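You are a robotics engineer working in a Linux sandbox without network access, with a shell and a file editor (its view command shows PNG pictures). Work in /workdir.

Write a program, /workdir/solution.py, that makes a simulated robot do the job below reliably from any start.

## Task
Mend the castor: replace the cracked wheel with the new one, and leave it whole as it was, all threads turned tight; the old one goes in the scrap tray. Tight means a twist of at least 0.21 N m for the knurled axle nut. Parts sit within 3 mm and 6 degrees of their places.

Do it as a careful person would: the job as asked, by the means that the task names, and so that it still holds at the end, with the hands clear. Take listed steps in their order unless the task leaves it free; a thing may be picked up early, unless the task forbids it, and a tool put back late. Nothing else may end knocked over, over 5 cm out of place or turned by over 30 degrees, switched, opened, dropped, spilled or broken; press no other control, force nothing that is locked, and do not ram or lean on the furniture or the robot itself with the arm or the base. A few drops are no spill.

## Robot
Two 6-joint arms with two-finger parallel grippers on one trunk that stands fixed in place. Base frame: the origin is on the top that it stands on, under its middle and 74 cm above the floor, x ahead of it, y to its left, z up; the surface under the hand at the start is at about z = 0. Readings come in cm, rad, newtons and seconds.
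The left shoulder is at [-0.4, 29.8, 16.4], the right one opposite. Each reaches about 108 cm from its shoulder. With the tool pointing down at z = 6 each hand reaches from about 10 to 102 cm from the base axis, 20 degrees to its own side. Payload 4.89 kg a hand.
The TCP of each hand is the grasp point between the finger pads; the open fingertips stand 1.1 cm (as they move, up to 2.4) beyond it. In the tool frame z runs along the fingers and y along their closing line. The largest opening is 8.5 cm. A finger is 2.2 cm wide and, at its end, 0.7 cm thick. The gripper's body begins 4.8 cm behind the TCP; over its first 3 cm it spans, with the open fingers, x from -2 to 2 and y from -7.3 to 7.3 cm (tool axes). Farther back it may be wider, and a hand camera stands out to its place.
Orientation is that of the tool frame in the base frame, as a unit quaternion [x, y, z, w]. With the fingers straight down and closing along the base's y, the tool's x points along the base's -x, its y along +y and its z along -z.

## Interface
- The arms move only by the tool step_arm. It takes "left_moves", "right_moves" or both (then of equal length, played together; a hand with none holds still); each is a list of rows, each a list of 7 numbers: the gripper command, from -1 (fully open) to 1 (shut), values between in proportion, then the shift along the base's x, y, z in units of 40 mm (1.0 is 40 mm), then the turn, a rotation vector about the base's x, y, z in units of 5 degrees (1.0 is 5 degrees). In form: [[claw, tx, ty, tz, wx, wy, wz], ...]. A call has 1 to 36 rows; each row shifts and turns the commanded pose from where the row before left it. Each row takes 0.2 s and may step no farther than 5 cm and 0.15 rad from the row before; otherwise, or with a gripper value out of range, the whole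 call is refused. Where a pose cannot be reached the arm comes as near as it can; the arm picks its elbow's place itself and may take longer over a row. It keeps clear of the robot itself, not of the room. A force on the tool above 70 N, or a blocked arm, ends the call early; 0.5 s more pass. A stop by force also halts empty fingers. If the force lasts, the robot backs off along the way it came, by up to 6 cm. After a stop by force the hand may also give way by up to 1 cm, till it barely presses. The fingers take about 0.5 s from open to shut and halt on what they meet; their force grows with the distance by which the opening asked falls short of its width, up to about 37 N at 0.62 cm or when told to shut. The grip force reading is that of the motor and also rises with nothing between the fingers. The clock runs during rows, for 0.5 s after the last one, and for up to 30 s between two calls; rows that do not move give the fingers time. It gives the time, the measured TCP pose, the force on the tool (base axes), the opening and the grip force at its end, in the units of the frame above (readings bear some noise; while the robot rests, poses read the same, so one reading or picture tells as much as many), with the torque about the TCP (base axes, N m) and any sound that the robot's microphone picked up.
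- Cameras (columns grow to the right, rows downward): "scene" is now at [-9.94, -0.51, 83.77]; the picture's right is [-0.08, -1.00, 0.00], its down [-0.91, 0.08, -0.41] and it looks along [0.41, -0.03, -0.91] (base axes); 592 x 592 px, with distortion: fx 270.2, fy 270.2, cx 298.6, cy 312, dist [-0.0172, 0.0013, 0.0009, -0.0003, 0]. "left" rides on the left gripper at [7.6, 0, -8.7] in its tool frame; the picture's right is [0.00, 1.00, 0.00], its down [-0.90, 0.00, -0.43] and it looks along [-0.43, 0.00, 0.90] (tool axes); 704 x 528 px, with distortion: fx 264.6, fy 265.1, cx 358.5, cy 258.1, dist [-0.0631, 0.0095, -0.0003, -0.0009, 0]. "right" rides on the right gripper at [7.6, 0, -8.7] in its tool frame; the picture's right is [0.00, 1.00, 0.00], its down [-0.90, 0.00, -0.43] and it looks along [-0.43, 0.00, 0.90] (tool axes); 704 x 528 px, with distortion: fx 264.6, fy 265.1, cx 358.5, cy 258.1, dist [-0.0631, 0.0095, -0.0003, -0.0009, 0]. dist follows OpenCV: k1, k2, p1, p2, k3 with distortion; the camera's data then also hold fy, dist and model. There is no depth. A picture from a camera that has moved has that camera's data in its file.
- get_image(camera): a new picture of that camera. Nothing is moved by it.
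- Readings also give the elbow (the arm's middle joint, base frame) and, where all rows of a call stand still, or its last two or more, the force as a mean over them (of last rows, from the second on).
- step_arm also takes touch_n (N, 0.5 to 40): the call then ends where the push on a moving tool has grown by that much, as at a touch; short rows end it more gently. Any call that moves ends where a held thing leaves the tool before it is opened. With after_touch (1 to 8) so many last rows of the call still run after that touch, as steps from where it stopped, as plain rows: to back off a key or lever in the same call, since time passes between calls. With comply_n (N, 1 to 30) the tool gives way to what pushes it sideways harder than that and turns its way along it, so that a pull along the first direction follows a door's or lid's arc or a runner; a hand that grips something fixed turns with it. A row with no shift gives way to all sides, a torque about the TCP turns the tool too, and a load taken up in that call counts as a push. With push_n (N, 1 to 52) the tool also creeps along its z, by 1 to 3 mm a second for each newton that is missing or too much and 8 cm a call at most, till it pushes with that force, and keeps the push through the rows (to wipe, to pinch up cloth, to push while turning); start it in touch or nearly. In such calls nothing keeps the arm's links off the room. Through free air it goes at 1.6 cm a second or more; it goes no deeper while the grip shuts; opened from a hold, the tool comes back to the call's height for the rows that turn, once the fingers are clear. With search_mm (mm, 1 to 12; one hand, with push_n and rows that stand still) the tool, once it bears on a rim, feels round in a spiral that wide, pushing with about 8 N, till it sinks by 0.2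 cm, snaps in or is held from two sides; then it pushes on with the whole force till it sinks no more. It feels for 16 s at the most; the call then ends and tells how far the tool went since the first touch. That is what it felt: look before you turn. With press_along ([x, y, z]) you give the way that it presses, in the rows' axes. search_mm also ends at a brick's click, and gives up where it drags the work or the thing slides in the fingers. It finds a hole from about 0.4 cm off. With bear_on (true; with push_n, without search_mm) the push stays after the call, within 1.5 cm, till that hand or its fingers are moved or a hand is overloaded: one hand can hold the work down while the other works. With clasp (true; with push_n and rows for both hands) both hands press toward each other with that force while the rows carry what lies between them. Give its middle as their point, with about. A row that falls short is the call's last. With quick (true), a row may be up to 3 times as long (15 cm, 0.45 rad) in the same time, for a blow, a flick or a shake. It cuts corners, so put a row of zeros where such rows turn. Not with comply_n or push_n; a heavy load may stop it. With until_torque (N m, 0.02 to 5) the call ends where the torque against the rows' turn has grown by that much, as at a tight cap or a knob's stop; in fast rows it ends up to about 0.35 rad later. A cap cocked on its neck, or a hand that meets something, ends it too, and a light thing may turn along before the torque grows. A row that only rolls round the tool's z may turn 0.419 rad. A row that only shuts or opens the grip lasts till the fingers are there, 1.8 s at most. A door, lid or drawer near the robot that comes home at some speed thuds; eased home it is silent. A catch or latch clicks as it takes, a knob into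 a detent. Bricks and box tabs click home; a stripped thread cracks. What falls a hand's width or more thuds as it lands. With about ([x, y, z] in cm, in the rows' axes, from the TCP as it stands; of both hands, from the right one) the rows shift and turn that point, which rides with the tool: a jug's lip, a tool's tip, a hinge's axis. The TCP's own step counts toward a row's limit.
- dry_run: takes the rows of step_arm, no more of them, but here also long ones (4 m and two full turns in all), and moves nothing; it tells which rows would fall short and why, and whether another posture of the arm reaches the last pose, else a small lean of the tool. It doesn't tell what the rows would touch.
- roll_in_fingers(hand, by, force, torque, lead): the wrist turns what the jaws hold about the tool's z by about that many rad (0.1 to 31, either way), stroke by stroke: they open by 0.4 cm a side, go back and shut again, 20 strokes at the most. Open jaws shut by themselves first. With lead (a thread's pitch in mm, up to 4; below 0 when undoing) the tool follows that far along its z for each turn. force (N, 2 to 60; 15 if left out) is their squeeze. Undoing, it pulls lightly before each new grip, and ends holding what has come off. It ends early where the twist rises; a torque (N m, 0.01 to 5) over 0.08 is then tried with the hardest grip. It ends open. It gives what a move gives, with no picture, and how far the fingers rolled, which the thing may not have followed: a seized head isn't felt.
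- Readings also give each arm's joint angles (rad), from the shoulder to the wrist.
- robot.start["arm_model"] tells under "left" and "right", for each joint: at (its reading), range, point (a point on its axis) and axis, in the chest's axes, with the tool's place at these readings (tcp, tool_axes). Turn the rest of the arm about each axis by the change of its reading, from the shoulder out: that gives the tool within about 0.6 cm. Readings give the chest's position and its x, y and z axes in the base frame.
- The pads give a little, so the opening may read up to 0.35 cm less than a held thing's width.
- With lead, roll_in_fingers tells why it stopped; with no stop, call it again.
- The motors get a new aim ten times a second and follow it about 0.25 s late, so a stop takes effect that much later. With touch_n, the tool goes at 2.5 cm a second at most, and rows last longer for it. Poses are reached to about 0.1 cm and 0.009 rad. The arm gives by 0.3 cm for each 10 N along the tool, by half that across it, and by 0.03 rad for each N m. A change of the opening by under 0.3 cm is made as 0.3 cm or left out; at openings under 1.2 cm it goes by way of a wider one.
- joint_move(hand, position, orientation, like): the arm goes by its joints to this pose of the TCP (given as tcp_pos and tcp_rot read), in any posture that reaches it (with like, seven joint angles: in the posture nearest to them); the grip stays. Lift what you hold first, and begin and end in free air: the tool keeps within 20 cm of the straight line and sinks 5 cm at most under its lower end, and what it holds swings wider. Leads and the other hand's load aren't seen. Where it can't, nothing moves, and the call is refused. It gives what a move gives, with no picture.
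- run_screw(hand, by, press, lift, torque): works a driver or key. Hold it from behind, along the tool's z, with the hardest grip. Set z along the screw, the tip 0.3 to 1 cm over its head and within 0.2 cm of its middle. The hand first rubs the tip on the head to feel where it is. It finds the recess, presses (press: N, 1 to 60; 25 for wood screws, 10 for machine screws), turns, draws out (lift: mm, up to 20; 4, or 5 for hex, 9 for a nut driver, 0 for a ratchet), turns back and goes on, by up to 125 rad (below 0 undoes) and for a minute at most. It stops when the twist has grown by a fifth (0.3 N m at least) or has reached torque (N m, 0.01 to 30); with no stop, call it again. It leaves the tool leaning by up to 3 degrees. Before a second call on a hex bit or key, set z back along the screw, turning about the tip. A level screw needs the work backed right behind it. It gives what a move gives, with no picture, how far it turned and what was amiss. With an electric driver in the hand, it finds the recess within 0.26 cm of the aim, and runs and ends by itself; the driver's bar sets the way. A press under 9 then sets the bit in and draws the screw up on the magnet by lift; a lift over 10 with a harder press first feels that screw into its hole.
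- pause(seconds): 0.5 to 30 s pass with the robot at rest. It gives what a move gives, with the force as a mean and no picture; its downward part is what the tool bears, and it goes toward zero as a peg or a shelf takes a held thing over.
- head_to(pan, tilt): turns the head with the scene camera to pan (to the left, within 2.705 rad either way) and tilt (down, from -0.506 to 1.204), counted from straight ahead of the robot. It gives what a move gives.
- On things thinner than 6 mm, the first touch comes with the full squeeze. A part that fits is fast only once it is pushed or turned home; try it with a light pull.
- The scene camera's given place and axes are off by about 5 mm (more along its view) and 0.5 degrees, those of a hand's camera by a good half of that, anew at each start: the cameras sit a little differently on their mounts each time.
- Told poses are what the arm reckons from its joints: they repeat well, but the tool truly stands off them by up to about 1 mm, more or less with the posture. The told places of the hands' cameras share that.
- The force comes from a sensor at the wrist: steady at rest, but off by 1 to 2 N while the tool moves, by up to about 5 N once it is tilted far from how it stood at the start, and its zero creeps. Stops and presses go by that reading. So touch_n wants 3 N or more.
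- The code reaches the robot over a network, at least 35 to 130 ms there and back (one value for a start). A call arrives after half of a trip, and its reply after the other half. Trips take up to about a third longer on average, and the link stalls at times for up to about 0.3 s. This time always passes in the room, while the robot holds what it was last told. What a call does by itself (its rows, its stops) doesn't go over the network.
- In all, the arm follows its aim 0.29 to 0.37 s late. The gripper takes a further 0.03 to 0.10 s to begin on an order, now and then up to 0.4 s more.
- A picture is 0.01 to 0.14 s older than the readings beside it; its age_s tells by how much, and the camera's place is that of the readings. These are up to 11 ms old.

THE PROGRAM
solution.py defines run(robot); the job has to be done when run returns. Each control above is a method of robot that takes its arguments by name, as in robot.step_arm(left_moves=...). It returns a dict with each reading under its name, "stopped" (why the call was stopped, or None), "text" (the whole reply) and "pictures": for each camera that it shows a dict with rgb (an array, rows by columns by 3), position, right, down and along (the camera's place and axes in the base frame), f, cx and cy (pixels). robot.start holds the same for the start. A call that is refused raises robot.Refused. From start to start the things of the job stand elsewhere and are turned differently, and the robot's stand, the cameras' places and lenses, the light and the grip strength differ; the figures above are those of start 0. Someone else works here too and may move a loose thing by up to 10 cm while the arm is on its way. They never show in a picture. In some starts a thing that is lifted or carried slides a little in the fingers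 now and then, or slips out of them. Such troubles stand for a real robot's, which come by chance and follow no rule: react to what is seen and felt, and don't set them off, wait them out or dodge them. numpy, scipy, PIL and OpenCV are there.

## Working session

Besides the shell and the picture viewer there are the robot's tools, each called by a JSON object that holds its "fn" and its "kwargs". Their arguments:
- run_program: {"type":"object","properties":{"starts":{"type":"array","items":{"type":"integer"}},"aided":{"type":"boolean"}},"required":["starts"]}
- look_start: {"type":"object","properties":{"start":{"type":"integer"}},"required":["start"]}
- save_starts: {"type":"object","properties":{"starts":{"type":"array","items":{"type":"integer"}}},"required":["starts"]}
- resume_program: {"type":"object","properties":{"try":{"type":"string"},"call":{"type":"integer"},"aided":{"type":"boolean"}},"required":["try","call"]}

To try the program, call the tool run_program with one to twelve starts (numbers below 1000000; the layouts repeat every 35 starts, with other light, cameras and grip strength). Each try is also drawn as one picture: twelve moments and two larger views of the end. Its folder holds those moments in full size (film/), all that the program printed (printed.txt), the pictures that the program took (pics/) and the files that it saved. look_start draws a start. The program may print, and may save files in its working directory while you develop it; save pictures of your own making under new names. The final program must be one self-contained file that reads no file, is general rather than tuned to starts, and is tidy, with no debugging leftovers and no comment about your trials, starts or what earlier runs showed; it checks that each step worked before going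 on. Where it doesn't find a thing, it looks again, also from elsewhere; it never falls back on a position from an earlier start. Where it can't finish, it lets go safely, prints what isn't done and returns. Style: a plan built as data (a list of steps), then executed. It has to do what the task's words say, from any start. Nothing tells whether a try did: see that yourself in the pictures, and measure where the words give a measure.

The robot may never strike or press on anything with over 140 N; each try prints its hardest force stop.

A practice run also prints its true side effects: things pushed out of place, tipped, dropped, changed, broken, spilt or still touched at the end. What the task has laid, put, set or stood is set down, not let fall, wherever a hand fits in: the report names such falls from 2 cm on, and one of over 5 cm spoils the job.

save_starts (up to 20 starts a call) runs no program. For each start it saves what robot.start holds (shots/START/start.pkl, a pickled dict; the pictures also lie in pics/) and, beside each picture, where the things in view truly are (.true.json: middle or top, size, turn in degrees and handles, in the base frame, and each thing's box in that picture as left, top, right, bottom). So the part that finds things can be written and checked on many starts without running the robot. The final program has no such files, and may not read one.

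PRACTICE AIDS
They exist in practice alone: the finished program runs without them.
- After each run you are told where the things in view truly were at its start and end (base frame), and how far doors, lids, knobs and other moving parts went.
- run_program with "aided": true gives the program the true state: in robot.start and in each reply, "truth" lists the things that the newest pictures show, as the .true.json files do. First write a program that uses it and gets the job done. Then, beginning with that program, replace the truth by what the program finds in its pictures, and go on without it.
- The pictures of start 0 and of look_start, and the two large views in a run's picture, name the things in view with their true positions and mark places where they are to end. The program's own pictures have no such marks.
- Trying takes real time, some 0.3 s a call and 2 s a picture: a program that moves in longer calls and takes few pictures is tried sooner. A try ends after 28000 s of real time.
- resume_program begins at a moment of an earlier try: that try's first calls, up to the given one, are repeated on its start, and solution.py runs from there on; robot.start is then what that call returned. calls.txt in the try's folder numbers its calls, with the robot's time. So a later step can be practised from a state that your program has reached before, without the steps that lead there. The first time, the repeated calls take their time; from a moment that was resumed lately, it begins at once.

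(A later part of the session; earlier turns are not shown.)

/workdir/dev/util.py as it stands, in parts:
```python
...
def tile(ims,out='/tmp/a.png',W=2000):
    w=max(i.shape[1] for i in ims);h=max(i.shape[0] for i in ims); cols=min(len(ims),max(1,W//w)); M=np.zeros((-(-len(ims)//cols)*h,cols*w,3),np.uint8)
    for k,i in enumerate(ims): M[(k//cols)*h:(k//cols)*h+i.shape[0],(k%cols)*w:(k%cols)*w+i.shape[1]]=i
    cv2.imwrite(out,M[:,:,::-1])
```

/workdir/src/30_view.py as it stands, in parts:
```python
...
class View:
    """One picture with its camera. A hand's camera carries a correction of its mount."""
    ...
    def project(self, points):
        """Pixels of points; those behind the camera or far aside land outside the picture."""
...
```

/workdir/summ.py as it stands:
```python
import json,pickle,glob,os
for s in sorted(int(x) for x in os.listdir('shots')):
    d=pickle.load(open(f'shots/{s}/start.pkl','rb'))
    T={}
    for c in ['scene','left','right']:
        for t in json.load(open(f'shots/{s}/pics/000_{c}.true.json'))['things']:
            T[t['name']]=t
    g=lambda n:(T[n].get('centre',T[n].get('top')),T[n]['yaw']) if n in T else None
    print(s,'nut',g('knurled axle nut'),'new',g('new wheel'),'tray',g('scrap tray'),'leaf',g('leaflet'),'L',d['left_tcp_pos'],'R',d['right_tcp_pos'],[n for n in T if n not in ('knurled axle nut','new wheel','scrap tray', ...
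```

View /tmp/a.png

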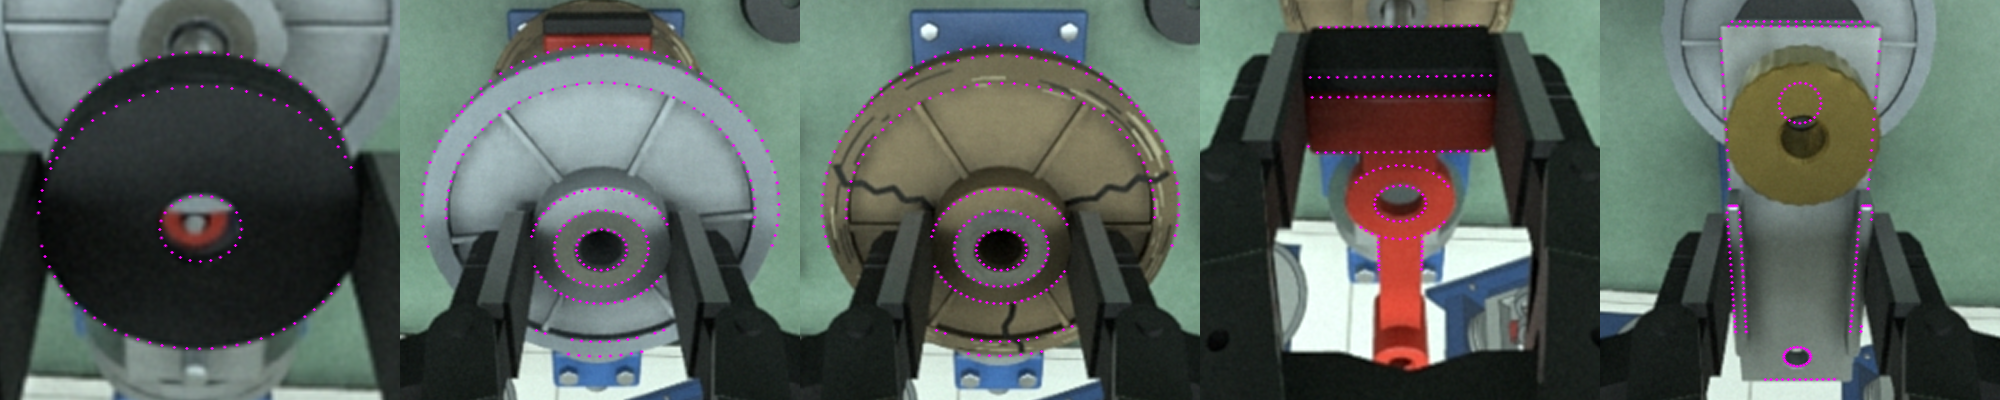

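```bash
cd /workdir && ls -la . src dev runs && cat src/10_geometry.py src/20_shapes.py src/30_view.py
```

```text
.:
total 40
drwxr-xr-x  8 agent agent 4096 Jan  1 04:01 .
drwxr-xr-x 22 root  root  4096 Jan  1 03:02 ..
drwxr-xr-x  2 agent agent 4096 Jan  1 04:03 dev
drwxr-xr-x  2 agent agent 4096 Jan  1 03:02 pics
drwxr-xr-x  9 agent agent 4096 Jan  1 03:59 runs
drwxr-xr-x 36 agent agent 4096 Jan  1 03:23 shots
-rw-r--r--  1 agent agent 3925 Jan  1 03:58 solution.py
drwxr-xr-x  2 agent agent 4096 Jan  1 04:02 src
drwxr-xr-x  3 agent agent 4096 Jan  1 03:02 start0
-rw-r--r--  1 agent agent  694 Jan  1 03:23 summ.py

dev:
total 64
drwxr-xr-x 2 agent agent 4096 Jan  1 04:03 .
drwxr-xr-x 8 agent agent 4096 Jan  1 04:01 ..
-rw-r--r-- 1 agent agent 2842 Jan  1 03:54 base.py
-rw-r--r-- 1 agent agent  578 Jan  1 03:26 crop.py
-rw-r--r-- 1 agent agent  934 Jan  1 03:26 e1.py
-rw-r--r-- 1 agent agent 1374 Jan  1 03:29 e2.py
-rw-r--r-- 1 agent agent 2188 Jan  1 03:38 e3.py
-rw-r--r-- 1 agent agent  546 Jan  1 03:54 e4.py
-rw-r--r-- 1 agent agent 1083 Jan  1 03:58 e5.py
-rw-r--r-- 1 agent agent 1032 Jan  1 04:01 m1.py
-rw-r--r-- 1 agent agent 1509 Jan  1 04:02 m2.py
-rw-r--r-- 1 agent agent  989 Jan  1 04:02 m3.py
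-rw-r--r-- 1 agent agent 1553 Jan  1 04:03 m4.py
-rw-r--r-- 1 agent agent 1711 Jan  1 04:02 refine.py
-rw-r--r-- 1 agent agent  716 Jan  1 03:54 sheet.py
-rw-r--r-- 1 agent agent 2160 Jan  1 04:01 util.py

runs:
total 36
drwxr-xr-x 9 agent agent 4096 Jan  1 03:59 .
drwxr-xr-x 8 agent agent 4096 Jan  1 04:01 ..
drwxr-xr-x 3 agent agent 4096 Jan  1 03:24 003_start26
drwxr-xr-x 4 agent agent 4096 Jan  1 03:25 004_start0
drwxr-xr-x 4 agent agent 4096 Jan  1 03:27 005_start0
drwxr-xr-x 4 agent agent 4096 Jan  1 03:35 006_start0
drwxr-xr-x 4 agent agent 4096 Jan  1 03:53 007_start0
drwxr-xr-x 4 agent agent 4096 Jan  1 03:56 008_start0
drwxr-xr-x 4 agent agent 4096 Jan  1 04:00 009_start16

src:
total 28
drwxr-xr-x 2 agent agent 4096 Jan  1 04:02 .
drwxr-xr-x 8 agent agent 4096 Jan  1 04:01 ..
-rw-r--r-- 1 agent agent 5694 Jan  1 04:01 10_geometry.py
-rw-r--r-- 1 agent agent 2335 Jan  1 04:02 20_shapes.py
-rw-r--r-- 1 agent agent 6124 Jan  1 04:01 30_view.py
import itertools
from dataclasses import dataclass, field

import cv2
import numpy as np
from scipy import ndimage, optimize
from scipy.spatial.transform import Rotation

UP = np.array([0.0, 0.0, 1.0])


class Trouble(Exception):
    """A step did not work."""


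# ---------------------------------------------------------------- poses (4 x 4 matrices, cm)

def pose(place=(0, 0, 0), turn=(0, 0, 0)):
    matrix = np.eye(4)
    matrix[:3, :3] = Rotation.from_rotvec(turn).as_matrix()
    matrix[:3, 3] = place
    return matrix


def level(x, y, z, yaw=0.0):
    return pose((x, y, z), (0, 0, yaw))


def carry(matrix, points):
    return np.asarray(points, float) @ matrix[:3, :3].T + matrix[:3, 3]


def inverse(matrix):
    return np.linalg.inv(matrix)


def yaw_of(matrix):
    return np.arctan2(matrix[1, 0], matrix[0, 0])


def tilt_of(matrix):
    return np.arccos(np.clip(matrix[2, 2], -1, 1))


def turn_of(matrix):
    return Rotation.from_matrix(matrix[:3, :3]).as_rotvec()


def wrap(angle):
    return (angle + np.pi) % (2 * np.pi) - np.pi


def distance(a, b):
    """Distance in the table's plane."""
    return float(np.hypot(a[0] - b[0], a[1] - b[1]))


# ---------------------------------------------------------------- shapes

class Shape:
    """Edges that show in pictures, solids that hide them, and points of known colour."""

    SPACING = 0.2

    def __init__(self):
        self.points, self.tangents = np.zeros((0, 3)), np.zeros((0, 3))
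        self.solids = []
        self.patches = []

    def _edge(self, points, tangents):
        self.points = np.vstack([self.points, points])
        self.tangents = np.vstack([self.tangents, np.broadcast_to(tangents, points.shape)])
        return self

    def circle(self, radius, z, x=0.0, y=0.0):
        count = int(np.clip(2 * np.pi * radius / self.SPACING, 24, 90))
        angle = np.arange(count) * 2 * np.pi / count
        cos, sin, zero = np.cos(angle), np.sin(angle), np.zeros(count)
        return self._edge(np.c_[x + radius * cos, y + radius * sin, z + zero], np.c_[-sin, cos, zero])

    def line(self, a, b):
        a, b = np.array(a, float), np.array(b, float)
        length = np.linalg.norm(b - a)
        count = int(np.clip(length / self.SPACING, 4, 40))
        return self._edge(a + np.outer((np.arange(count) + 1) / (count + 1), b - a), (b - a) / length)

    def rectangle(self, xs, ys, z):
        corners = [(xs[0], ys[0], z), (xs[1], ys[0], z), (xs[1], ys[1], z), (xs[0], ys[1], z)]
        for a, b in zip(corners, corners[1:] + corners[:1]):
            self.line(a, b)
        return self

    def cylinder(self, radius, zs, x=0.0, rims=()):
        self.solids.append((np.array([x - radius, -radius, zs[0]]), np.array([x + radius, radius, zs[1]]), True))
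        for z in rims:
            self.circle(radius, z, x)
        return self

    def box(self, xs, ys, zs, rims=()):
        low, high = np.sort([xs, ys, zs], axis=1).T
        self.solids.append((low, high, False))
        for z in rims:
            self.rectangle(xs, ys, z)
        return self

    def patch(self, colour, points):
        self.patches.append((colour, np.array(points, float)))
        return self

    def band(self, colour, radius, z, count=12):
        angle = np.arange(count) * 2 * np.pi / count
        return self.patch(colour, np.c_[radius * np.cos(angle), radius * np.sin(angle), np.full(count, z)])

    def area(self, colour, xs, ys, z):
        return self.patch(colour, [(x, y, z) for x in xs for y in ys])

    def add(self, other, z):
        """Takes in another shape, raised by z."""
        self._edge(other.points + z * UP, other.tangents)
        self.solids += [(low + z * UP, high + z * UP, is_round) for low, high, is_round in other.solids]
        return self

    def hides(self, points, eye):
        """Which points lie behind a solid as seen from the eye, all in the shape's frame."""
        ray = eye - points
        ray = np.where(np.abs(ray) < 1e-9, 1e-9, ray)
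        hidden = np.zeros(len(points), bool)
        for low, high, is_round in self.solids:
            ends = np.stack([(low + 0.01 - points) / ray, (high - 0.01 - points) / ray])
            enter, leave = ends.min(0).max(1), ends.max(0).min(1)
            if is_round:
                off = points[:, :2] - (low[:2] + high[:2]) / 2
                square = (ray[:, :2] ** 2).sum(1)
                middle = -(off * ray[:, :2]).sum(1) / square
                half = middle ** 2 - ((off ** 2).sum(1) - ((high[0] - low[0]) / 2 - 0.01) ** 2) / square
                half = np.where(half > 0, np.sqrt(np.abs(half)), -1.0)
                enter, leave = np.maximum(enter, middle - half), np.minimum(leave, middle + half)
            hidden |= np.maximum(enter, 0) < np.minimum(leave, 1)
        return hidden


def fingertip(opening):
    """How far the fingertips stand beyond the TCP at this opening."""
    return float(np.interp(opening, [0, 2.0, 3.5, 4.5, 5.5, 6.5, 7.5, 8.5],
                           [2.36, 2.39, 2.29, 2.14, 1.96, 1.73, 1.44, 1.07]))


def gripper_shape(opening):
    """The gripper in the tool frame, a little larger than it is."""
    tip, half = fingertip(opening), opening / 2
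    shape = Shape().box((-3.9, 3.9), (-4.2, 4.2), (-14, -7.4)).box((-2.1, 2.1), (-4.5, 4.5), (-9, -4.7))
    for side in (-1, 1):
        shape.box((-1.25, 1.25), (side * (half - 0.12), side * (half + 0.95)), (tip - 4.0, tip + 0.15))
        shape.box((-1.3, 1.3), (side * half, side * (half + 1.8)), (tip - 4.2, tip - 1.2))
        shape.box((-2.1, 2.1), (side * (half - 0.2), side * (half + 3.4)), (-9, tip - 3.6))
        shape.box((-2.1, 2.1), (side * 0.6, side * 7.4), (-9, tip - 5.6))
    return shape


# ---------------------------------------------------------------- the castor and its parts
# A part's origin is at its foot, in the middle of its axle hole; x points to the castor's swivel.

def nut_shape():
    return Shape().cylinder(1.48, (0, 1.6), rims=(0, 1.6)).circle(0.45, 1.6).band("brass", 1.0, 1.6)


def washer_shape():
    return Shape().cylinder(1.32, (0, 0.5), rims=(0, 0.5)).circle(0.5, 0.5).band("steel", 0.9, 0.5)


def plate_shape():
    shape = Shape().box((-1.8, 9.45), (-1.8, 1.8), (0, 0.7), rims=(0, 0.7))
    for side in (-1, 1):
        shape.box((2.3, 7.4), (side * 1.47, side * 1.77), (0.7, 1.58), rims=(1.58,))
    return shape.circle(0.5, 0.7).circle(0.43, 0.7, x=8.4).area("steel", (-1.2, 1.2, 3, 5, 7), (-0.7, 0.7), 0.7)


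def guard_shape():
    return Shape().cylinder(2.38, (0, 1.05), rims=(0, 1.05)).circle(0.6, 1.05).band("black", 1.5, 1.05)


def wheel_shape(colour):
    shape = Shape().cylinder(5.0, (0.85, 1.95), rims=(0.85, 1.95)).circle(4.33, 1.95)
    shape.cylinder(1.88, (0, 2.8), rims=(2.8,)).circle(1.25, 2.8).circle(0.67, 2.8)
    return shape.band(colour, 3.2, 1.9, 14).band(colour, 4.6, 2.0, 10)


def brake_shape():
    shape = Shape().box((-4.58, -2.45), (-2.1, 2.1), (0, 2.0), rims=(0, 2.0))
    shape.line((-4.05, -2.1, 2.0), (-4.05, 2.1, 2.0))
    shape.box((-2.6, -0.9), (-0.85, 0.85), (0.8, 1.35)).box((1.1, 5.4), (-0.6, 0.6), (0.8, 1.35))
    for side in (-1, 1):
        shape.line((1.3, side * 0.6, 1.35), (5.2, side * 0.6, 1.35))
    shape.cylinder(1.37, (0.8, 1.35), rims=(1.35,)).circle(0.67, 1.35)
    shape.cylinder(0.85, (0, 2.05), x=6.0, rims=(2.05,)).circle(0.4, 2.05, x=6.0)
    shape.area("red", (-3.4,), (-1.5, -0.5, 0.5, 1.5), 2.05)
    return shape.area("red", (-1.6, 1.6, 2.6, 3.6, 4.4), (0,), 1.3)


def frame_shape():
    """What stays on the table: base plate, post, swivel, clamp block and axle."""
    shape = Shape().box((-4.0, 16.4), (-4.5, 4.5), (0, 0.7), rims=(0, 0.7))
    shape.box((7.4, 9.4), (-1.7, 1.7), (0.7, 9.35), rims=(9.35,))
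    shape.box((12.0, 15.0), (-2.3, 2.3), (0.7, 8.0))
    shape.box((9.4, 11.3), (-3.3, 3.3), (2.6, 9.3)).box((-1.8, 9.4), (-1.8, 1.8), (0.7, 2.5))
    shape.box((14.6, 16.4), (-0.9, 0.9), (5.0, 6.9))
    shape.cylinder(2.4, (2.5, 3.5)).cylinder(0.55, (2.5, 11.6)).cylinder(0.55, (2.5, 7.2), x=6.0)
    return shape


# ---------------------------------------------------------------- pictures

class View:
    """One picture with its camera. A hand's camera carries a correction of its mount."""

    def __init__(self, picture, mount=None, tool=None, opening=None):
        self.rgb = np.asarray(picture["rgb"])[:, :, :3].astype(np.float32)
        axes = np.stack([picture["right"], picture["down"], picture["along"]], axis=1)
        self.told = pose(picture["position"], Rotation.from_matrix(axes).as_rotvec())
        self.mount = np.zeros(6) if mount is None else mount
        self.focal = np.array([picture["f"], picture.get("fy", picture["f"])])
        self.centre = np.array([picture["cx"], picture["cy"]])
        self.dist = np.asarray(picture.get("dist", np.zeros(5)), float)
        self.blockers = [] if tool is None else [(gripper_shape(opening), tool)]
        self.tool = tool
        self._slopes = {}
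        self._colours = None

    @property
    def camera(self):
        return self.told @ pose(self.mount[:3], self.mount[3:])

    def project(self, points):
        """Pixels of points; those behind the camera or far aside land outside the picture."""
        local = carry(inverse(self.camera), points)
        depth = np.maximum(local[..., 2], 1e-3)
        x, y = local[..., 0] / depth, local[..., 1] / depth
        k1, k2, p1, p2, k3 = self.dist
        r2 = np.minimum(x * x + y * y, 4.0)
        radial = 1 + r2 * (k1 + r2 * (k2 + r2 * k3))
        bent = np.stack([x * radial + 2 * p1 * x * y + p2 * (r2 + 2 * x * x),
                         y * radial + p1 * (r2 + 2 * y * y) + 2 * p2 * x * y], axis=-1)
        return np.where(r2[..., None] < 4.0, bent * self.focal + self.centre, -1e3)

    def inside(self, pixels, margin=3):
        size = np.array(self.rgb.shape[1::-1])
        return ((pixels >= margin) & (pixels < size - 1 - margin)).all(axis=-1)

    def sees(self, points, blockers=()):
        """Which points are in the picture and hidden neither by the gripper nor by the blockers."""
        seen = self.inside(self.project(points))
        for shape, where in [*self.blockers, *blockers]:
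            back = inverse(where)
            seen &= ~shape.hides(carry(back, points), carry(back, self.camera[:3, 3]))
        return seen

    def edge_strength(self, pixels, normals, blur):
        """The picture's slope across the given directions, over all three colours."""
        if blur not in self._slopes:
            smooth = cv2.GaussianBlur(np.log(self.rgb + 40), (0, 0), blur)
            self._slopes[blur] = [cv2.Sobel(smooth, cv2.CV_32F, *d) * blur / 8 for d in ((1, 0), (0, 1))]
        dx, dy = (sample(slope, pixels) for slope in self._slopes[blur])
        return np.sqrt(((dx * normals[..., :1] + dy * normals[..., 1:]) ** 2).mean(axis=-1))


def sample(image, pixels):
    """Bilinear values of an image at pixels of any array shape; zero outside it."""
    flat = pixels.reshape(-1, 2).astype(np.float32)
    padded = np.vstack([flat, np.zeros((-len(flat) % 1024 or 1024, 2), np.float32)]).reshape(-1, 1024, 2)
    values = cv2.remap(image, padded, None, cv2.INTER_LINEAR)
    return values.reshape(-1, *image.shape[2:])[:len(flat)].reshape(*pixels.shape[:-1], *image.shape[2:])


def outline(view, shape, where, blockers=()):
    """The shape's visible edge points (in its own frame), with their pixels and normals."""
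    points = carry(where, shape.points)
    seen = view.sees(points, [(shape, where), *blockers])
    pixels = view.project(points[seen])
    along = view.project(carry(where, (shape.points + 0.02 * shape.tangents)[seen])) - pixels
    along /= np.linalg.norm(along, axis=1, keepdims=True) + 1e-12
    return shape.points[seen], pixels, along[:, ::-1] * (1, -1)


def match_edges(view, shape, where, reach, blockers=()):
    """Looks across each visible edge point for the picture's edge, up to reach pixels off."""
    points, pixels, normals = outline(view, shape, where, blockers)
    offsets = np.arange(-reach - 0.5, reach + 0.75, 0.5)
    strength = view.edge_strength(pixels[:, None] + offsets[:, None] * normals[:, None], normals[:, None],
                                  0.8 if reach <= 3 else 1.3)
    before, here, after = strength[:, :-2], strength[:, 1:-1], strength[:, 2:]
    merit = np.where((here >= before) & (here > after), here / (here + 0.04), 0.0)
    best = (merit * np.exp(-0.5 * (offsets[1:-1] / (0.7 * reach)) ** 2)).argmax(axis=1)
    before, here, after, merit = (a[np.arange(len(best)), best] for a in (before, here, after, merit))
    offset = offsets[1:-1][best] + 0.25 * np.clip((before - after) / (before - 2 * here + after - 1e-9), -1, 1)
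    weight = np.where(merit > 0, here ** 2 / (here ** 2 + 0.02 ** 2), 0.0)
    return points, pixels + offset[:, None] * normals, normals, weight, offset


def align(shape, views, placing, spread, reaches=(6, 4, 3, 2, 2), blockers=()):
    """Least-squares fit of a shape's edges to pictures.

    placing(values) gives the shape's pose in each view; the values start at zero and are held
    there as weakly as spread says. Returns them with the share of edge points that agree.
    """
    values, spread = np.zeros(len(spread)), np.array(spread, float)

    def matched(reach):
        return [match_edges(view, shape, where, reach, blockers) for view, where in zip(views, placing(values))]

    def errors(scaled, matches, softness):
        parts = [scaled]
        for view, where, (points, targets, normals, weight, _) in zip(views, placing(scaled * spread), matches):
            error = ((view.project(carry(where, points)) - targets) * normals).sum(axis=1)
            parts.append(np.sign(error) * softness * np.sqrt(weight * np.log1p((error / softness) ** 2)))
        return np.concatenate(parts)

    for reach in reaches:
        values = spread * optimize.least_squares(errors, values / spread, args=(matched(reach), reach / 4),
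                                                 max_nfev=12).x
    agree = np.concatenate([weight * (np.abs(offset) < 0.9) for *_, weight, offset in matched(2)])
    return values, float(agree.mean()) if len(agree) >= 20 else 0.0
```

```bash
cd /workdir && cat dev/base.py dev/util.py dev/m4.py && python3 summ.py
```

```text
import pickle
import numpy as np
from scipy.spatial.transform import Rotation as Rot

DOWN = Rot.from_quat([0,1,0,0])
def down(yaw_deg): return Rot.from_euler('z', yaw_deg, degrees=True)*DOWN
SHOTS=[]
class Arm:
    def __init__(s, robot, hand):
        s.r, s.h = robot, hand
        s.last = robot.start
        s.claw = -1.0
    @property
    def p(s): return np.array(s.last[s.h+'_tcp_pos'], float)
    @property
    def R(s): return Rot.from_quat(s.last[s.h+'_tcp_rot'])
    def brief(s,tag=''):
        L=s.last; h=s.h
        extra=[l[:60] for l in L['text'].split('\n') if not l.startswith(('stops so','stopped','t:','left','right','chest','head','truth'))]
        print(tag,'t',L['t'],'p',L[h+'_tcp_pos'],'q',L[h+'_tcp_rot'],'F',L[h+'_ft_force'],'T',L[h+'_torque'],'o',L[h+'_opening'],L[h+'_grip_force'],'j',L[h+'_joint angles'][0],L[h+'_joint angles'][6],extra or '')
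    def rows(s, rows, **kw):
        s.last = s.r.step_arm(**{s.h+'_moves': [list(map(float,r)) for r in rows]}, **kw)
        return s.last
    def go(s, p=None, R=None, step=4.0, rstep=0.14, **kw):
        p = s.p if p is None else np.array(p, float)
        R = s.R if R is None else R
        d = p - s.p; w = (R*s.R.inv()).as_rotvec()
        n = int(max(1, np.ceil(np.linalg.norm(d)/step), np.ceil(np.linalg.norm(w)/rstep)))
        row = [s.claw, *(d/n/4.0), *(np.degrees(w)/n/5.0)]
        while n > 0:
            k = min(n, 36); n -= k
            s.rows([row]*k, **kw)
            if s.last['stopped']: print('STOP', s.last['stopped'][:90]); break
        return s.last
    def fine(s,p,R,**kw):
        s.go(p,R,**kw); s.go(p,R)
    def jaws(s,w):
        s.claw=float(np.clip(1-w/4.25,-1,1)); s.rows([[s.claw,0,0,0,0,0,0]]*3)
    def shot(s,tag):
        r=s.r.get_image(camera=s.h); pic=r['pictures'][s.h]
        SHOTS.append(dict(tag=tag,pic=pic,p=s.p,q=s.R.as_quat(),opening=s.last[s.h+'_opening'],truth=r.get('truth')))
        return r
def save(): pickle.dump(SHOTS,open('shots.pkl','wb'))
def cam_pose(target, dist, az, el):
    az, el = np.radians([az, el])
    a = -np.array([np.cos(az)*np.cos(el), np.sin(az)*np.cos(el), np.sin(el)])
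    right = np.array([np.sin(az), -np.cos(az), 0.0])
    dn = np.cross(a, right)
    Rc = np.stack([right, dn, a], 1)
    Rt = np.array([[0,1,0],[-0.9026,0,-0.4305],[-0.4305,0,0.9026]]).T
    R = Rot.from_matrix(Rc@Rt.T)
    return np.array(target) - a*dist - R.apply([7.6,0,-8.7]), R
def tr(r,*names):
    for t in r['truth']:
        if any(n in t['name'] for n in names): print('    T',t['name'],t.get('centre'),t['yaw'],t.get('tilt'),t.get('foot_top_z'))
def ext(w): return float(np.interp(w,[0,2.04,3.52,4.52,5.53,6.53,8.52],[2.36,2.39,2.29,2.13,1.96,1.73,1.06]))
def run(robot):
    try: run2(robot)
    finally: save()
A=np.array([28.284,-15.556,0]); Z=np.array([0,0,1.]); S=np.array([1,1,0])/2**.5
import pickle,glob,sys,json
import numpy as np, cv2
from scipy.spatial.transform import Rotation
def load_src(upto='50'):
    g={}
    exec(compile(''.join(open(f).read() for f in sorted(glob.glob('/workdir/src/*.py')) if f.split('/')[-1][:2]<upto),'src','exec'),g); return g
globals().update(load_src())
def shots(run): return pickle.load(open(f'/workdir/runs/{run}/shots.pkl','rb'))
def mkview(s,mount=None):
    T=np.eye(4); T[:3,:3]=Rotation.from_quat(s['q']).as_matrix(); T[:3,3]=s['p']
    return View(s['pic'],mount,T,s['opening'])
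def rectify(v,where,xs,ys,z,res=40,grid=True):
    X,Y=np.meshgrid(np.arange(xs[0],xs[1],1/res),np.arange(ys[1],ys[0],-1/res))
    px=v.project(carry(where,np.stack([X,Y,X*0+z],-1))).astype(np.float32)
    im=np.clip(cv2.remap(v.rgb,px,None,cv2.INTER_CUBIC),0,255).astype(np.uint8)
    if grid:
        for x in range(int(np.ceil(xs[0])),int(xs[1])+1):
            c=int((x-xs[0])*res); im[::4,min(c,im.shape[1]-1)]=(255,0,255); cv2.putText(im,str(x),(c+2,12),0,0.45,(255,255,0),1)
        for y in range(int(np.ceil(ys[0])),int(ys[1])+1):
            r=int((ys[1]-y)*res); im[min(r,im.shape[0]-1),::4]=(255,0,255); cv2.putText(im,str(y),(2,r-2),0,0.45,(255,255,0),1)
    return im
def overlay(v,shape,where,size=400,tag='',blockers=(),pad=12):
    _,px,_=outline(v,shape,where,blockers); al=v.project(carry(where,shape.points)); al=al[v.inside(al)]
    if not len(al): al=np.array([[0,0],[700,500.]])
    c=(al.min(0)+al.max(0))/2; h=(al.max(0)-al.min(0)).max()/2+pad; k=size/(2*h)
    M=np.array([[k,0,-k*(c[0]-h)],[0,k,-k*(c[1]-h)]]); im=np.clip(cv2.warpAffine(v.rgb,M,(size,size),flags=cv2.INTER_CUBIC),0,255).astype(np.uint8)
    for p in (px-c+h)*k: cv2.circle(im,(int(p[0]*16),int(p[1]*16)),14,(255,0,255),-1,cv2.LINE_AA,4)
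    cv2.putText(im,tag,(3,14),0,0.5,(255,255,0),1); return im
def tile(ims,out='/tmp/a.png',W=2000):
    w=max(i.shape[1] for i in ims);h=max(i.shape[0] for i in ims); cols=min(len(ims),max(1,W//w)); M=np.zeros((-(-len(ims)//cols)*h,cols*w,3),np.uint8)
    for k,i in enumerate(ims): M[(k//cols)*h:(k//cols)*h+i.shape[0],(k%cols)*w:(k%cols)*w+i.shape[1]]=i
    cv2.imwrite(out,M[:,:,::-1])
import sys; sys.path.insert(0,'/workdir/dev')
from refine import *
np.set_printoptions(precision=3,suppress=True,linewidth=200)
mount=np.load('/tmp/mount0.npy'); W=np.load('/tmp/C0.npy')
S7=shots('007_start0'); S8=shots('008_start0')
FL=pose((0,0,0),(0,np.pi,0))
ims=[]
for name,sh,s,dz in (('guard',guard_shape(),0,10.52-8.3),('outer',wheel_shape('g'),0,10.63-6.25),('cracked',wheel_shape('g'),0,7.31-2.9),('brake',brake_shape(),-3.8,7.63-4.92),('plate',plate_shape(),4.2,11.82-9.4)):
  for t in ('_grip','_inhand','_down'):
    vw=mkview([x for x in S7 if x['tag']==name+t][0],mount)
    P=vw.tool@FL@level(-s,0,-dz)
    bl=[(nut_shape(),P@level(0,0,1.2))] if name=='plate' else []
    v,q=align(sh,[vw],lambda v:[P@pose((s,0,1))@pose(v[:3],v[3:])@pose((-s,0,-1))],[.3,.3,.1,.01,.01,.03],reaches=(6,4,3,2,2),blockers=bl); print(name+t,v,round(q,2))
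    if t=='_inhand': ims.append(overlay(vw,sh,P@pose((s,0,1))@pose(v[:3],v[3:])@pose((-s,0,-1))))
sh=frame_shape().add(wheel_shape('grey'),2.9).add(wheel_shape('grey'),6.23).add(guard_shape(),8.3).add(plate_shape(),9.4)
for s in S8[::3]:
    vw=mkview(s,mount); z=[t for t in s['truth'] if 'nut' in t['name']][0]['foot_top_z'][0]
    v,q=align(nut_shape(),[vw],lambda v:[W@level(v[0],v[1],z+v[2])],[.3,.3,.05]); N=W@level(v[0],v[1],z+v[2])
    v2,q2=align(sh,[vw],lambda v:[W@pose((0,0,11.5))@pose(v[:3],v[3:])@pose((0,0,-11.5))],[.3]*3+[.02]*3,reaches=(3,2,2),blockers=[(nut_shape(),N)])
    print('tcp',s['p'],'nut',N[:3,3],'in tool',carry(inverse(vw.tool),N[:3,3]),round(q,2),'castor',v2)
tile(ims)
0 nut ([28.3, -15.6, 11.4], -45.0) new ([55.9, -29.0, 1.4], -50.0) tray ([8.1, 13.1, 0.4], -45.0) leaf ([50.8, 2.6, 13.3], -48.0) L [47.22, 5.07, 36.33] R [44.26, -42.9, 32.76] []
1 nut ([28.3, -15.6, 11.4], -45.0) new ([61.9, -32.1, 1.4], -77.0) tray ([8.1, 13.1, 0.4], -45.0) leaf ([52.7, 2.7, 13.3], -49.0) L [38.82, 1.49, 37.31] R [53.33, -52.7, 36.78] []
2 nut ([28.3, -15.6, 11.4], -45.0) new ([48.7, -30.1, 1.4], -4.0) tray ([8.1, 13.1, 0.4], -45.0) leaf ([56.2, -1.6, 13.3], -42.0) L [47.21, 5.05, 38.46] R [46.87, -49.1, 40.22] []
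3 nut ([28.3, -15.6, 11.4], -45.0) new ([44.2, -13.0, 1.4], -147.0) tray ([8.1, 13.1, 0.4], -45.0) leaf ([50.5, 8.3, 13.3], -44.0) L [47.25, 4.72, 31.92] R [45.53, -32.74, 39.59] []
4 nut ([28.3, -15.6, 11.4], -45.0) new ([42.9, -27.9, 1.4], 2.0) tray ([8.1, 13.1, 0.4], -45.0) leaf ([50.1, 8.3, 13.3], -46.0) L [47.42, 2.29, 32.83] R [51.34, -28.19, 32.87] []
5 nut ([28.3, -15.6, 11.4], -45.0) new ([35.8, -27.1, 1.4], -167.0) tray ([8.1, 13.1, 0.4], -45.0) leaf ([50.0, 4.9, 13.3], -50.0) L [56.06, -2.18, 32.94] R [49.18, -45.44, 37.05] []
6 nut ([28.3, -15.6, 11.4], -45.0) new ([37.9, -40.5, 1.4], 106.0) tray ([8.1, 13.1, 0.4], -45.0) leaf ([53.8, -1.8, 13.3], -56.0) L [47.46, 0.08, 30.87] R [45.7, -53.51, 36.23] []
7 nut ([26.9, 14.1, 11.4], -135.0) new ([17.4, 4.3, 1.4], 24.0) tray ([55.5, 34.3, 2.0], -135.0) leaf ([52.8, -3.7, 13.3], -138.0) L [54.23, 54.82, 33.16] R [38.7, 4.02, 36.32] []
8 nut ([28.3, -15.6, 11.4], -45.0) new ([53.0, -21.5, 1.4], 7.0) tray ([8.1, 13.1, 0.4], -45.0) leaf ([51.5, 7.7, 13.3], -45.0) L [47.22, 5.44, 40.71] R [53.59, -58.51, 34.15] []
9 nut ([28.3, -15.6, 11.4], -45.0) new ([48.1, -19.2, 1.4], -50.0) tray ([8.1, 13.1, 0.4], -45.0) leaf ([50.7, 7.7, 13.3], -44.0) L [56.14, -1.55, 33.06] R [41.7, -37.63, 40.11] []
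11 nut ([28.3, -15.6, 11.4], -45.0) new ([40.6, -25.4, 1.4], -113.0) tray ([8.1, 13.1, 0.4], -45.0) leaf ([51.5, 7.7, 13.3], -45.0) L [47.44, 0.98, 32.47] R [53.16, -44.17, 37.1] []
12 nut ([28.3, -15.6, 11.4], -45.0) new ([43.6, -23.3, 1.4], -105.0) tray ([8.1, 13.1, 0.4], -45.0) leaf ([48.7, 7.0, 13.3], -44.0) L [47.12, 5.8, 33.59] R [51.34, -28.18, 33.6] []
13 nut ([28.3, -15.6, 11.4], -45.0) new ([44.3, -23.8, 1.4], -38.0) tray ([8.1, 13.1, 0.4], -45.0) leaf ([53.0, 2.5, 13.3], -48.0) L [38.84, -0.44, 37.52] R [49.57, -48.25, 36.27] []
14 nut ([26.9, 14.1, 11.4], -135.0) new ([19.0, 2.4, 1.4], 76.0) tray ([55.5, 34.3, 2.0], -135.0) leaf ([51.8, -1.9, 13.3], -135.0) L [56.01, 53.83, 39.51] R [38.83, -0.87, 36.46] []
15 nut ([28.3, -15.6, 11.4], -45.0) new ([43.6, -19.7, 1.4], 69.0) tray ([8.1, 13.1, 0.4], -45.0) leaf ([50.0, 5.8, 13.3], -44.0) L [38.8, 1.69, 36.62] R [47.64, -42.55, 32.76] []
16 nut ([24.7, -12.0, 11.4], -45.0) new ([45.0, -25.6, 1.4], 71.0) tray ([4.6, 16.6, 0.4], -45.0) leaf ([41.4, 9.0, 13.3], -33.0) L [46.7, 8.69, 32.77] R [51.33, -28.23, 32.71] []
17 nut ([26.9, 14.1, 11.4], -135.0) new ([21.5, -15.5, 1.4], 145.0) tray ([55.5, 34.3, 2.0], -135.0) leaf ([55.2, -1.1, 13.3], -137.0) L [53.64, 47.87, 33.97] R [47.4, -2.68, 34.15] []
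18 nut ([28.3, -15.6, 11.4], -45.0) new ([47.8, -30.7, 1.4], -105.0) tray ([8.1, 13.1, 0.4], -45.0) leaf ([55.5, -1.6, 13.3], -41.0) L [47.23, 4.75, 37.45] R [54.59, -53.84, 30.49] []
19 nut ([28.3, -15.6, 11.4], -45.0) new ([42.3, -26.6, 1.4], -145.0) tray ([8.1, 13.1, 0.4], -45.0) leaf ([51.5, 7.7, 13.3], -45.0) L [56.05, -2.68, 31.67] R [40.88, -45.86, 30.07] []
20 nut ([24.7, -12.0, 11.4], -45.0) new ([32.2, -24.1, 1.4], -72.0) tray ([4.6, 16.6, 0.4], -45.0) leaf ([54.4, 0.9, 13.3], -39.0) L [47.37, 3.24, 38.56] R [51.53, -47.48, 31.67] []
21 nut ([28.3, -15.6, 11.4], -45.0) new ([54.9, -40.5, 1.4], -36.0) tray ([8.1, 13.1, 0.4], -45.0) leaf ([58.9, -2.1, 13.3], -44.0) L [38.49, -4.6, 37.27] R [40.04, -47.13, 32.64] []
22 nut ([28.3, -15.6, 11.4], -45.0) new ([36.1, -27.8, 1.4], -99.0) tray ([8.1, 13.1, 0.4], -45.0) leaf ([54.6, 2.3, 13.3], -46.0) L [38.71, -2.66, 35.48] R [46.55, -53.01, 35.36] []
23 nut ([28.3, -15.6, 11.4], -45.0) new ([54.7, -29.3, 1.4], -121.0) tray ([8.1, 13.1, 0.4], -45.0) leaf ([57.3, -0.6, 13.3], -43.0) L [47.23, 4.57, 35.11] R [53.52, -55.36, 33.82] []
24 nut ([28.3, -15.6, 11.4], -45.0) new ([44.4, -34.6, 1.4], 19.0) tray ([8.1, 13.1, 0.4], -45.0) leaf ([52.8, 3.5, 13.3], -49.0) L [47.45, -1.67, 29.73] R [50.12, -60.35, 39.25] []
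25 nut ([26.9, 14.1, 11.4], -135.0) new ([18.5, -2.6, 1.4], 51.0) tray ([55.5, 34.3, 2.0], -135.0) leaf ([54.4, 0.1, 13.3], -134.0) L [46.24, 46.02, 40.26] R [47.43, -1.84, 39.45] []
26 nut ([26.9, 14.1, 11.4], -135.0) new ([10.8, -8.2, 1.4], -118.0) tray ([55.5, 34.3, 2.0], -135.0) leaf ([52.1, -1.1, 13.3], -130.0) L [42.67, 48.67, 32.83] R [47.33, -3.53, 36.26] []
27 nut ([28.3, -15.6, 11.4], -45.0) new ([52.6, -27.9, 1.4], 146.0) tray ([8.1, 13.1, 0.4], -45.0) leaf ([51.5, 7.7, 13.3], -45.0) L [47.44, 1.96, 33.08] R [53.32, -53.52, 30.44] []
28 nut ([28.3, -15.6, 11.4], -45.0) new ([34.4, -37.6, 1.4], 38.0) tray ([8.1, 13.1, 0.4], -45.0) leaf ([53.6, -1.4, 13.3], -54.0) L [55.73, -5.89, 32.59] R [49.84, -46.85, 32.58] []
29 nut ([28.3, -15.6, 11.4], -45.0) new ([54.4, -29.9, 1.4], -155.0) tray ([8.1, 13.1, 0.4], -45.0) leaf ([49.4, 5.9, 13.3], -42.0) L [47.48, 0.83, 39.84] R [47.29, -40.7, 38.31] []
30 nut ([26.9, 14.1, 11.4], -135.0) new ([17.2, -0.4, 1.4], 63.0) tray ([55.5, 34.3, 2.0], -135.0) leaf ([54.1, -0.5, 13.3], -136.0) L [56.63, 51.89, 40.13] R [38.76, 2.33, 35.82] []
31 nut ([28.3, -15.6, 11.4], -45.0) new ([46.5, -20.7, 1.4], -176.0) tray ([8.1, 13.1, 0.4], -45.0) leaf ([48.8, 6.0, 13.3], -45.0) L [46.91, 7.16, 30.19] R [52.14, -42.73, 36.48] []
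32 nut ([28.3, -15.6, 11.4], -45.0) new ([43.4, -25.0, 1.4], -158.0) tray ([8.1, 13.1, 0.4], -45.0) leaf ([52.5, 2.0, 13.3], -51.0) L [47.14, 5.27, 36.55] R [46.88, -43.92, 32.3] []
33 nut ([28.3, -15.6, 11.4], -45.0) new ([40.6, -30.9, 1.4], 101.0) tray ([8.1, 13.1, 0.4], -45.0) leaf ([52.0, 4.3, 13.3], -43.0) L [47.31, 4.3, 30.32] R [40.59, -51.09, 38.91] []
34 nut ([28.3, -15.6, 11.4], -45.0) new ([31.2, -31.5, 1.4], 56.0) tray ([8.1, 13.1, 0.4], -45.0) leaf ([57.7, -0.8, 13.3], -41.0) L [38.82, -2.02, 34.98] R [41.95, -46.98, 39.32] []
```

View /workdir/start0/pics/000_scene.png

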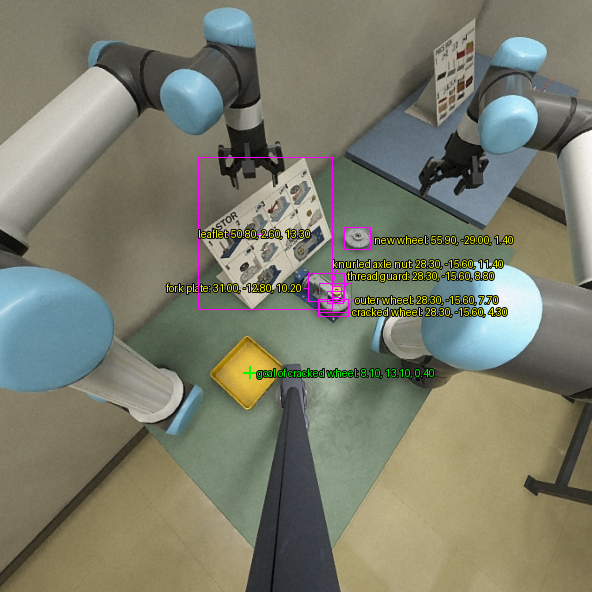

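```bash
cd /workdir && cat > dev/ortho.py <<'E'
import sys; sys.path.insert(0,'/workdir/dev')
from util import *
ims=[]
for n in map(int,sys.argv[1:]):
    st=pickle.load(open(f'/workdir/shots/{n}/start.pkl','rb'))
    v=View(st['pictures']['scene'])
    X,Y=np.meshgrid(np.arange(100,-30,-.25),np.arange(80,-80,-.25),indexing='ij')
    px=v.project(np.stack([X,Y,X*0],-1)).astype(np.float32)
    im=np.clip(cv2.remap(v.rgb,px,None,cv2.INTER_CUBIC),0,255).astype(np.uint8)
    for x in range(-20,100,20): im[int((100-x)*4),::4]=(255,0,255); cv2.putText(im,str(x),(2,int((100-x)*4)),0,.4,(255,255,0))
    for y in range(-60,80,20): im[::4,int((80-y)*4)]=(255,0,255); cv2.putText(im,str(y),(int((80-y)*4),12),0,.4,(255,255,0))
    cv2.putText(im,str(n),(20,40),0,1,(255,0,0),2)
    ims.append(im)
tile(ims)
E
python3 dev/ortho.py 0 3 16 20 34 7 17 26 28; cat shots/0/pics/*scene*.true.json | head -c 3000
```

```text
{"time_s": 0.0, "things": [{"name": "new wheel", "centre": [55.9, -29.0, 1.4], "size": [10.0, 10.0, 2.8], "yaw": -50.0, "tilt": 0, "foot_top_z": [0.0, 2.8], "box": [344, 227, 370, 249]}, {"name": "brake block", "centre": [29.1, -14.7, 6.0], "size": [4.2, 11.5, 2.0], "yaw": -45.0, "tilt": 0, "foot_top_z": [4.9, 7.0]}, {"name": "outer wheel", "centre": [28.3, -15.6, 7.7], "size": [10.0, 10.0, 2.8], "yaw": -45.0, "tilt": 0, "foot_top_z": [6.2, 9.1], "box": [319, 283, 351, 312]}, {"name": "thread guard", "centre": [28.3, -15.6, 8.8], "size": [4.8, 4.6, 1.0], "yaw": -45.0, "tilt": 0, "foot_top_z": [8.3, 9.3], "box": [327, 291, 343, 303]}, {"name": "fork plate", "centre": [31.0, -12.8, 10.2], "size": [3.6, 11.3, 1.6], "yaw": -45.0, "tilt": 0, "foot_top_z": [9.4, 11.0], "box": [308, 273, 344, 301]}, {"name": "thick washer", "centre": [28.3, -15.6, 10.4], "size": [2.7, 2.6, 0.5],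 "yaw": -45.0, "tilt": 0, "foot_top_z": [10.1, 10.6]}, {"name": "knurled axle nut", "centre": [28.3, -15.6, 11.4], "size": [3.0, 2.9, 1.6], "yaw": -45.0, "tilt": 0, "foot_top_z": [10.6, 12.2], "box": [332, 286, 341, 297]}, {"name": "cracked wheel", "centre": [28.3, -15.6, 4.3], "size": [10.0, 10.0, 2.8], "yaw": -45.0, "tilt": 0, "foot_top_z": [2.9, 5.7], "box": [318, 299, 348, 316]}, {"name": "scrap tray", "top": [8.1, 13.1, 0.4], "size": [15.2, 15.2], "yaw": -45.0}, {"name": "leaflet", "centre": [50.8, 2.6, 13.3], "size": [42.0, 19.3, 26.5], "yaw": -48.0, "tilt": 0, "foot_top_z": [0.0, 26.5], "box": [198, 157, 332, 309]}]}
```

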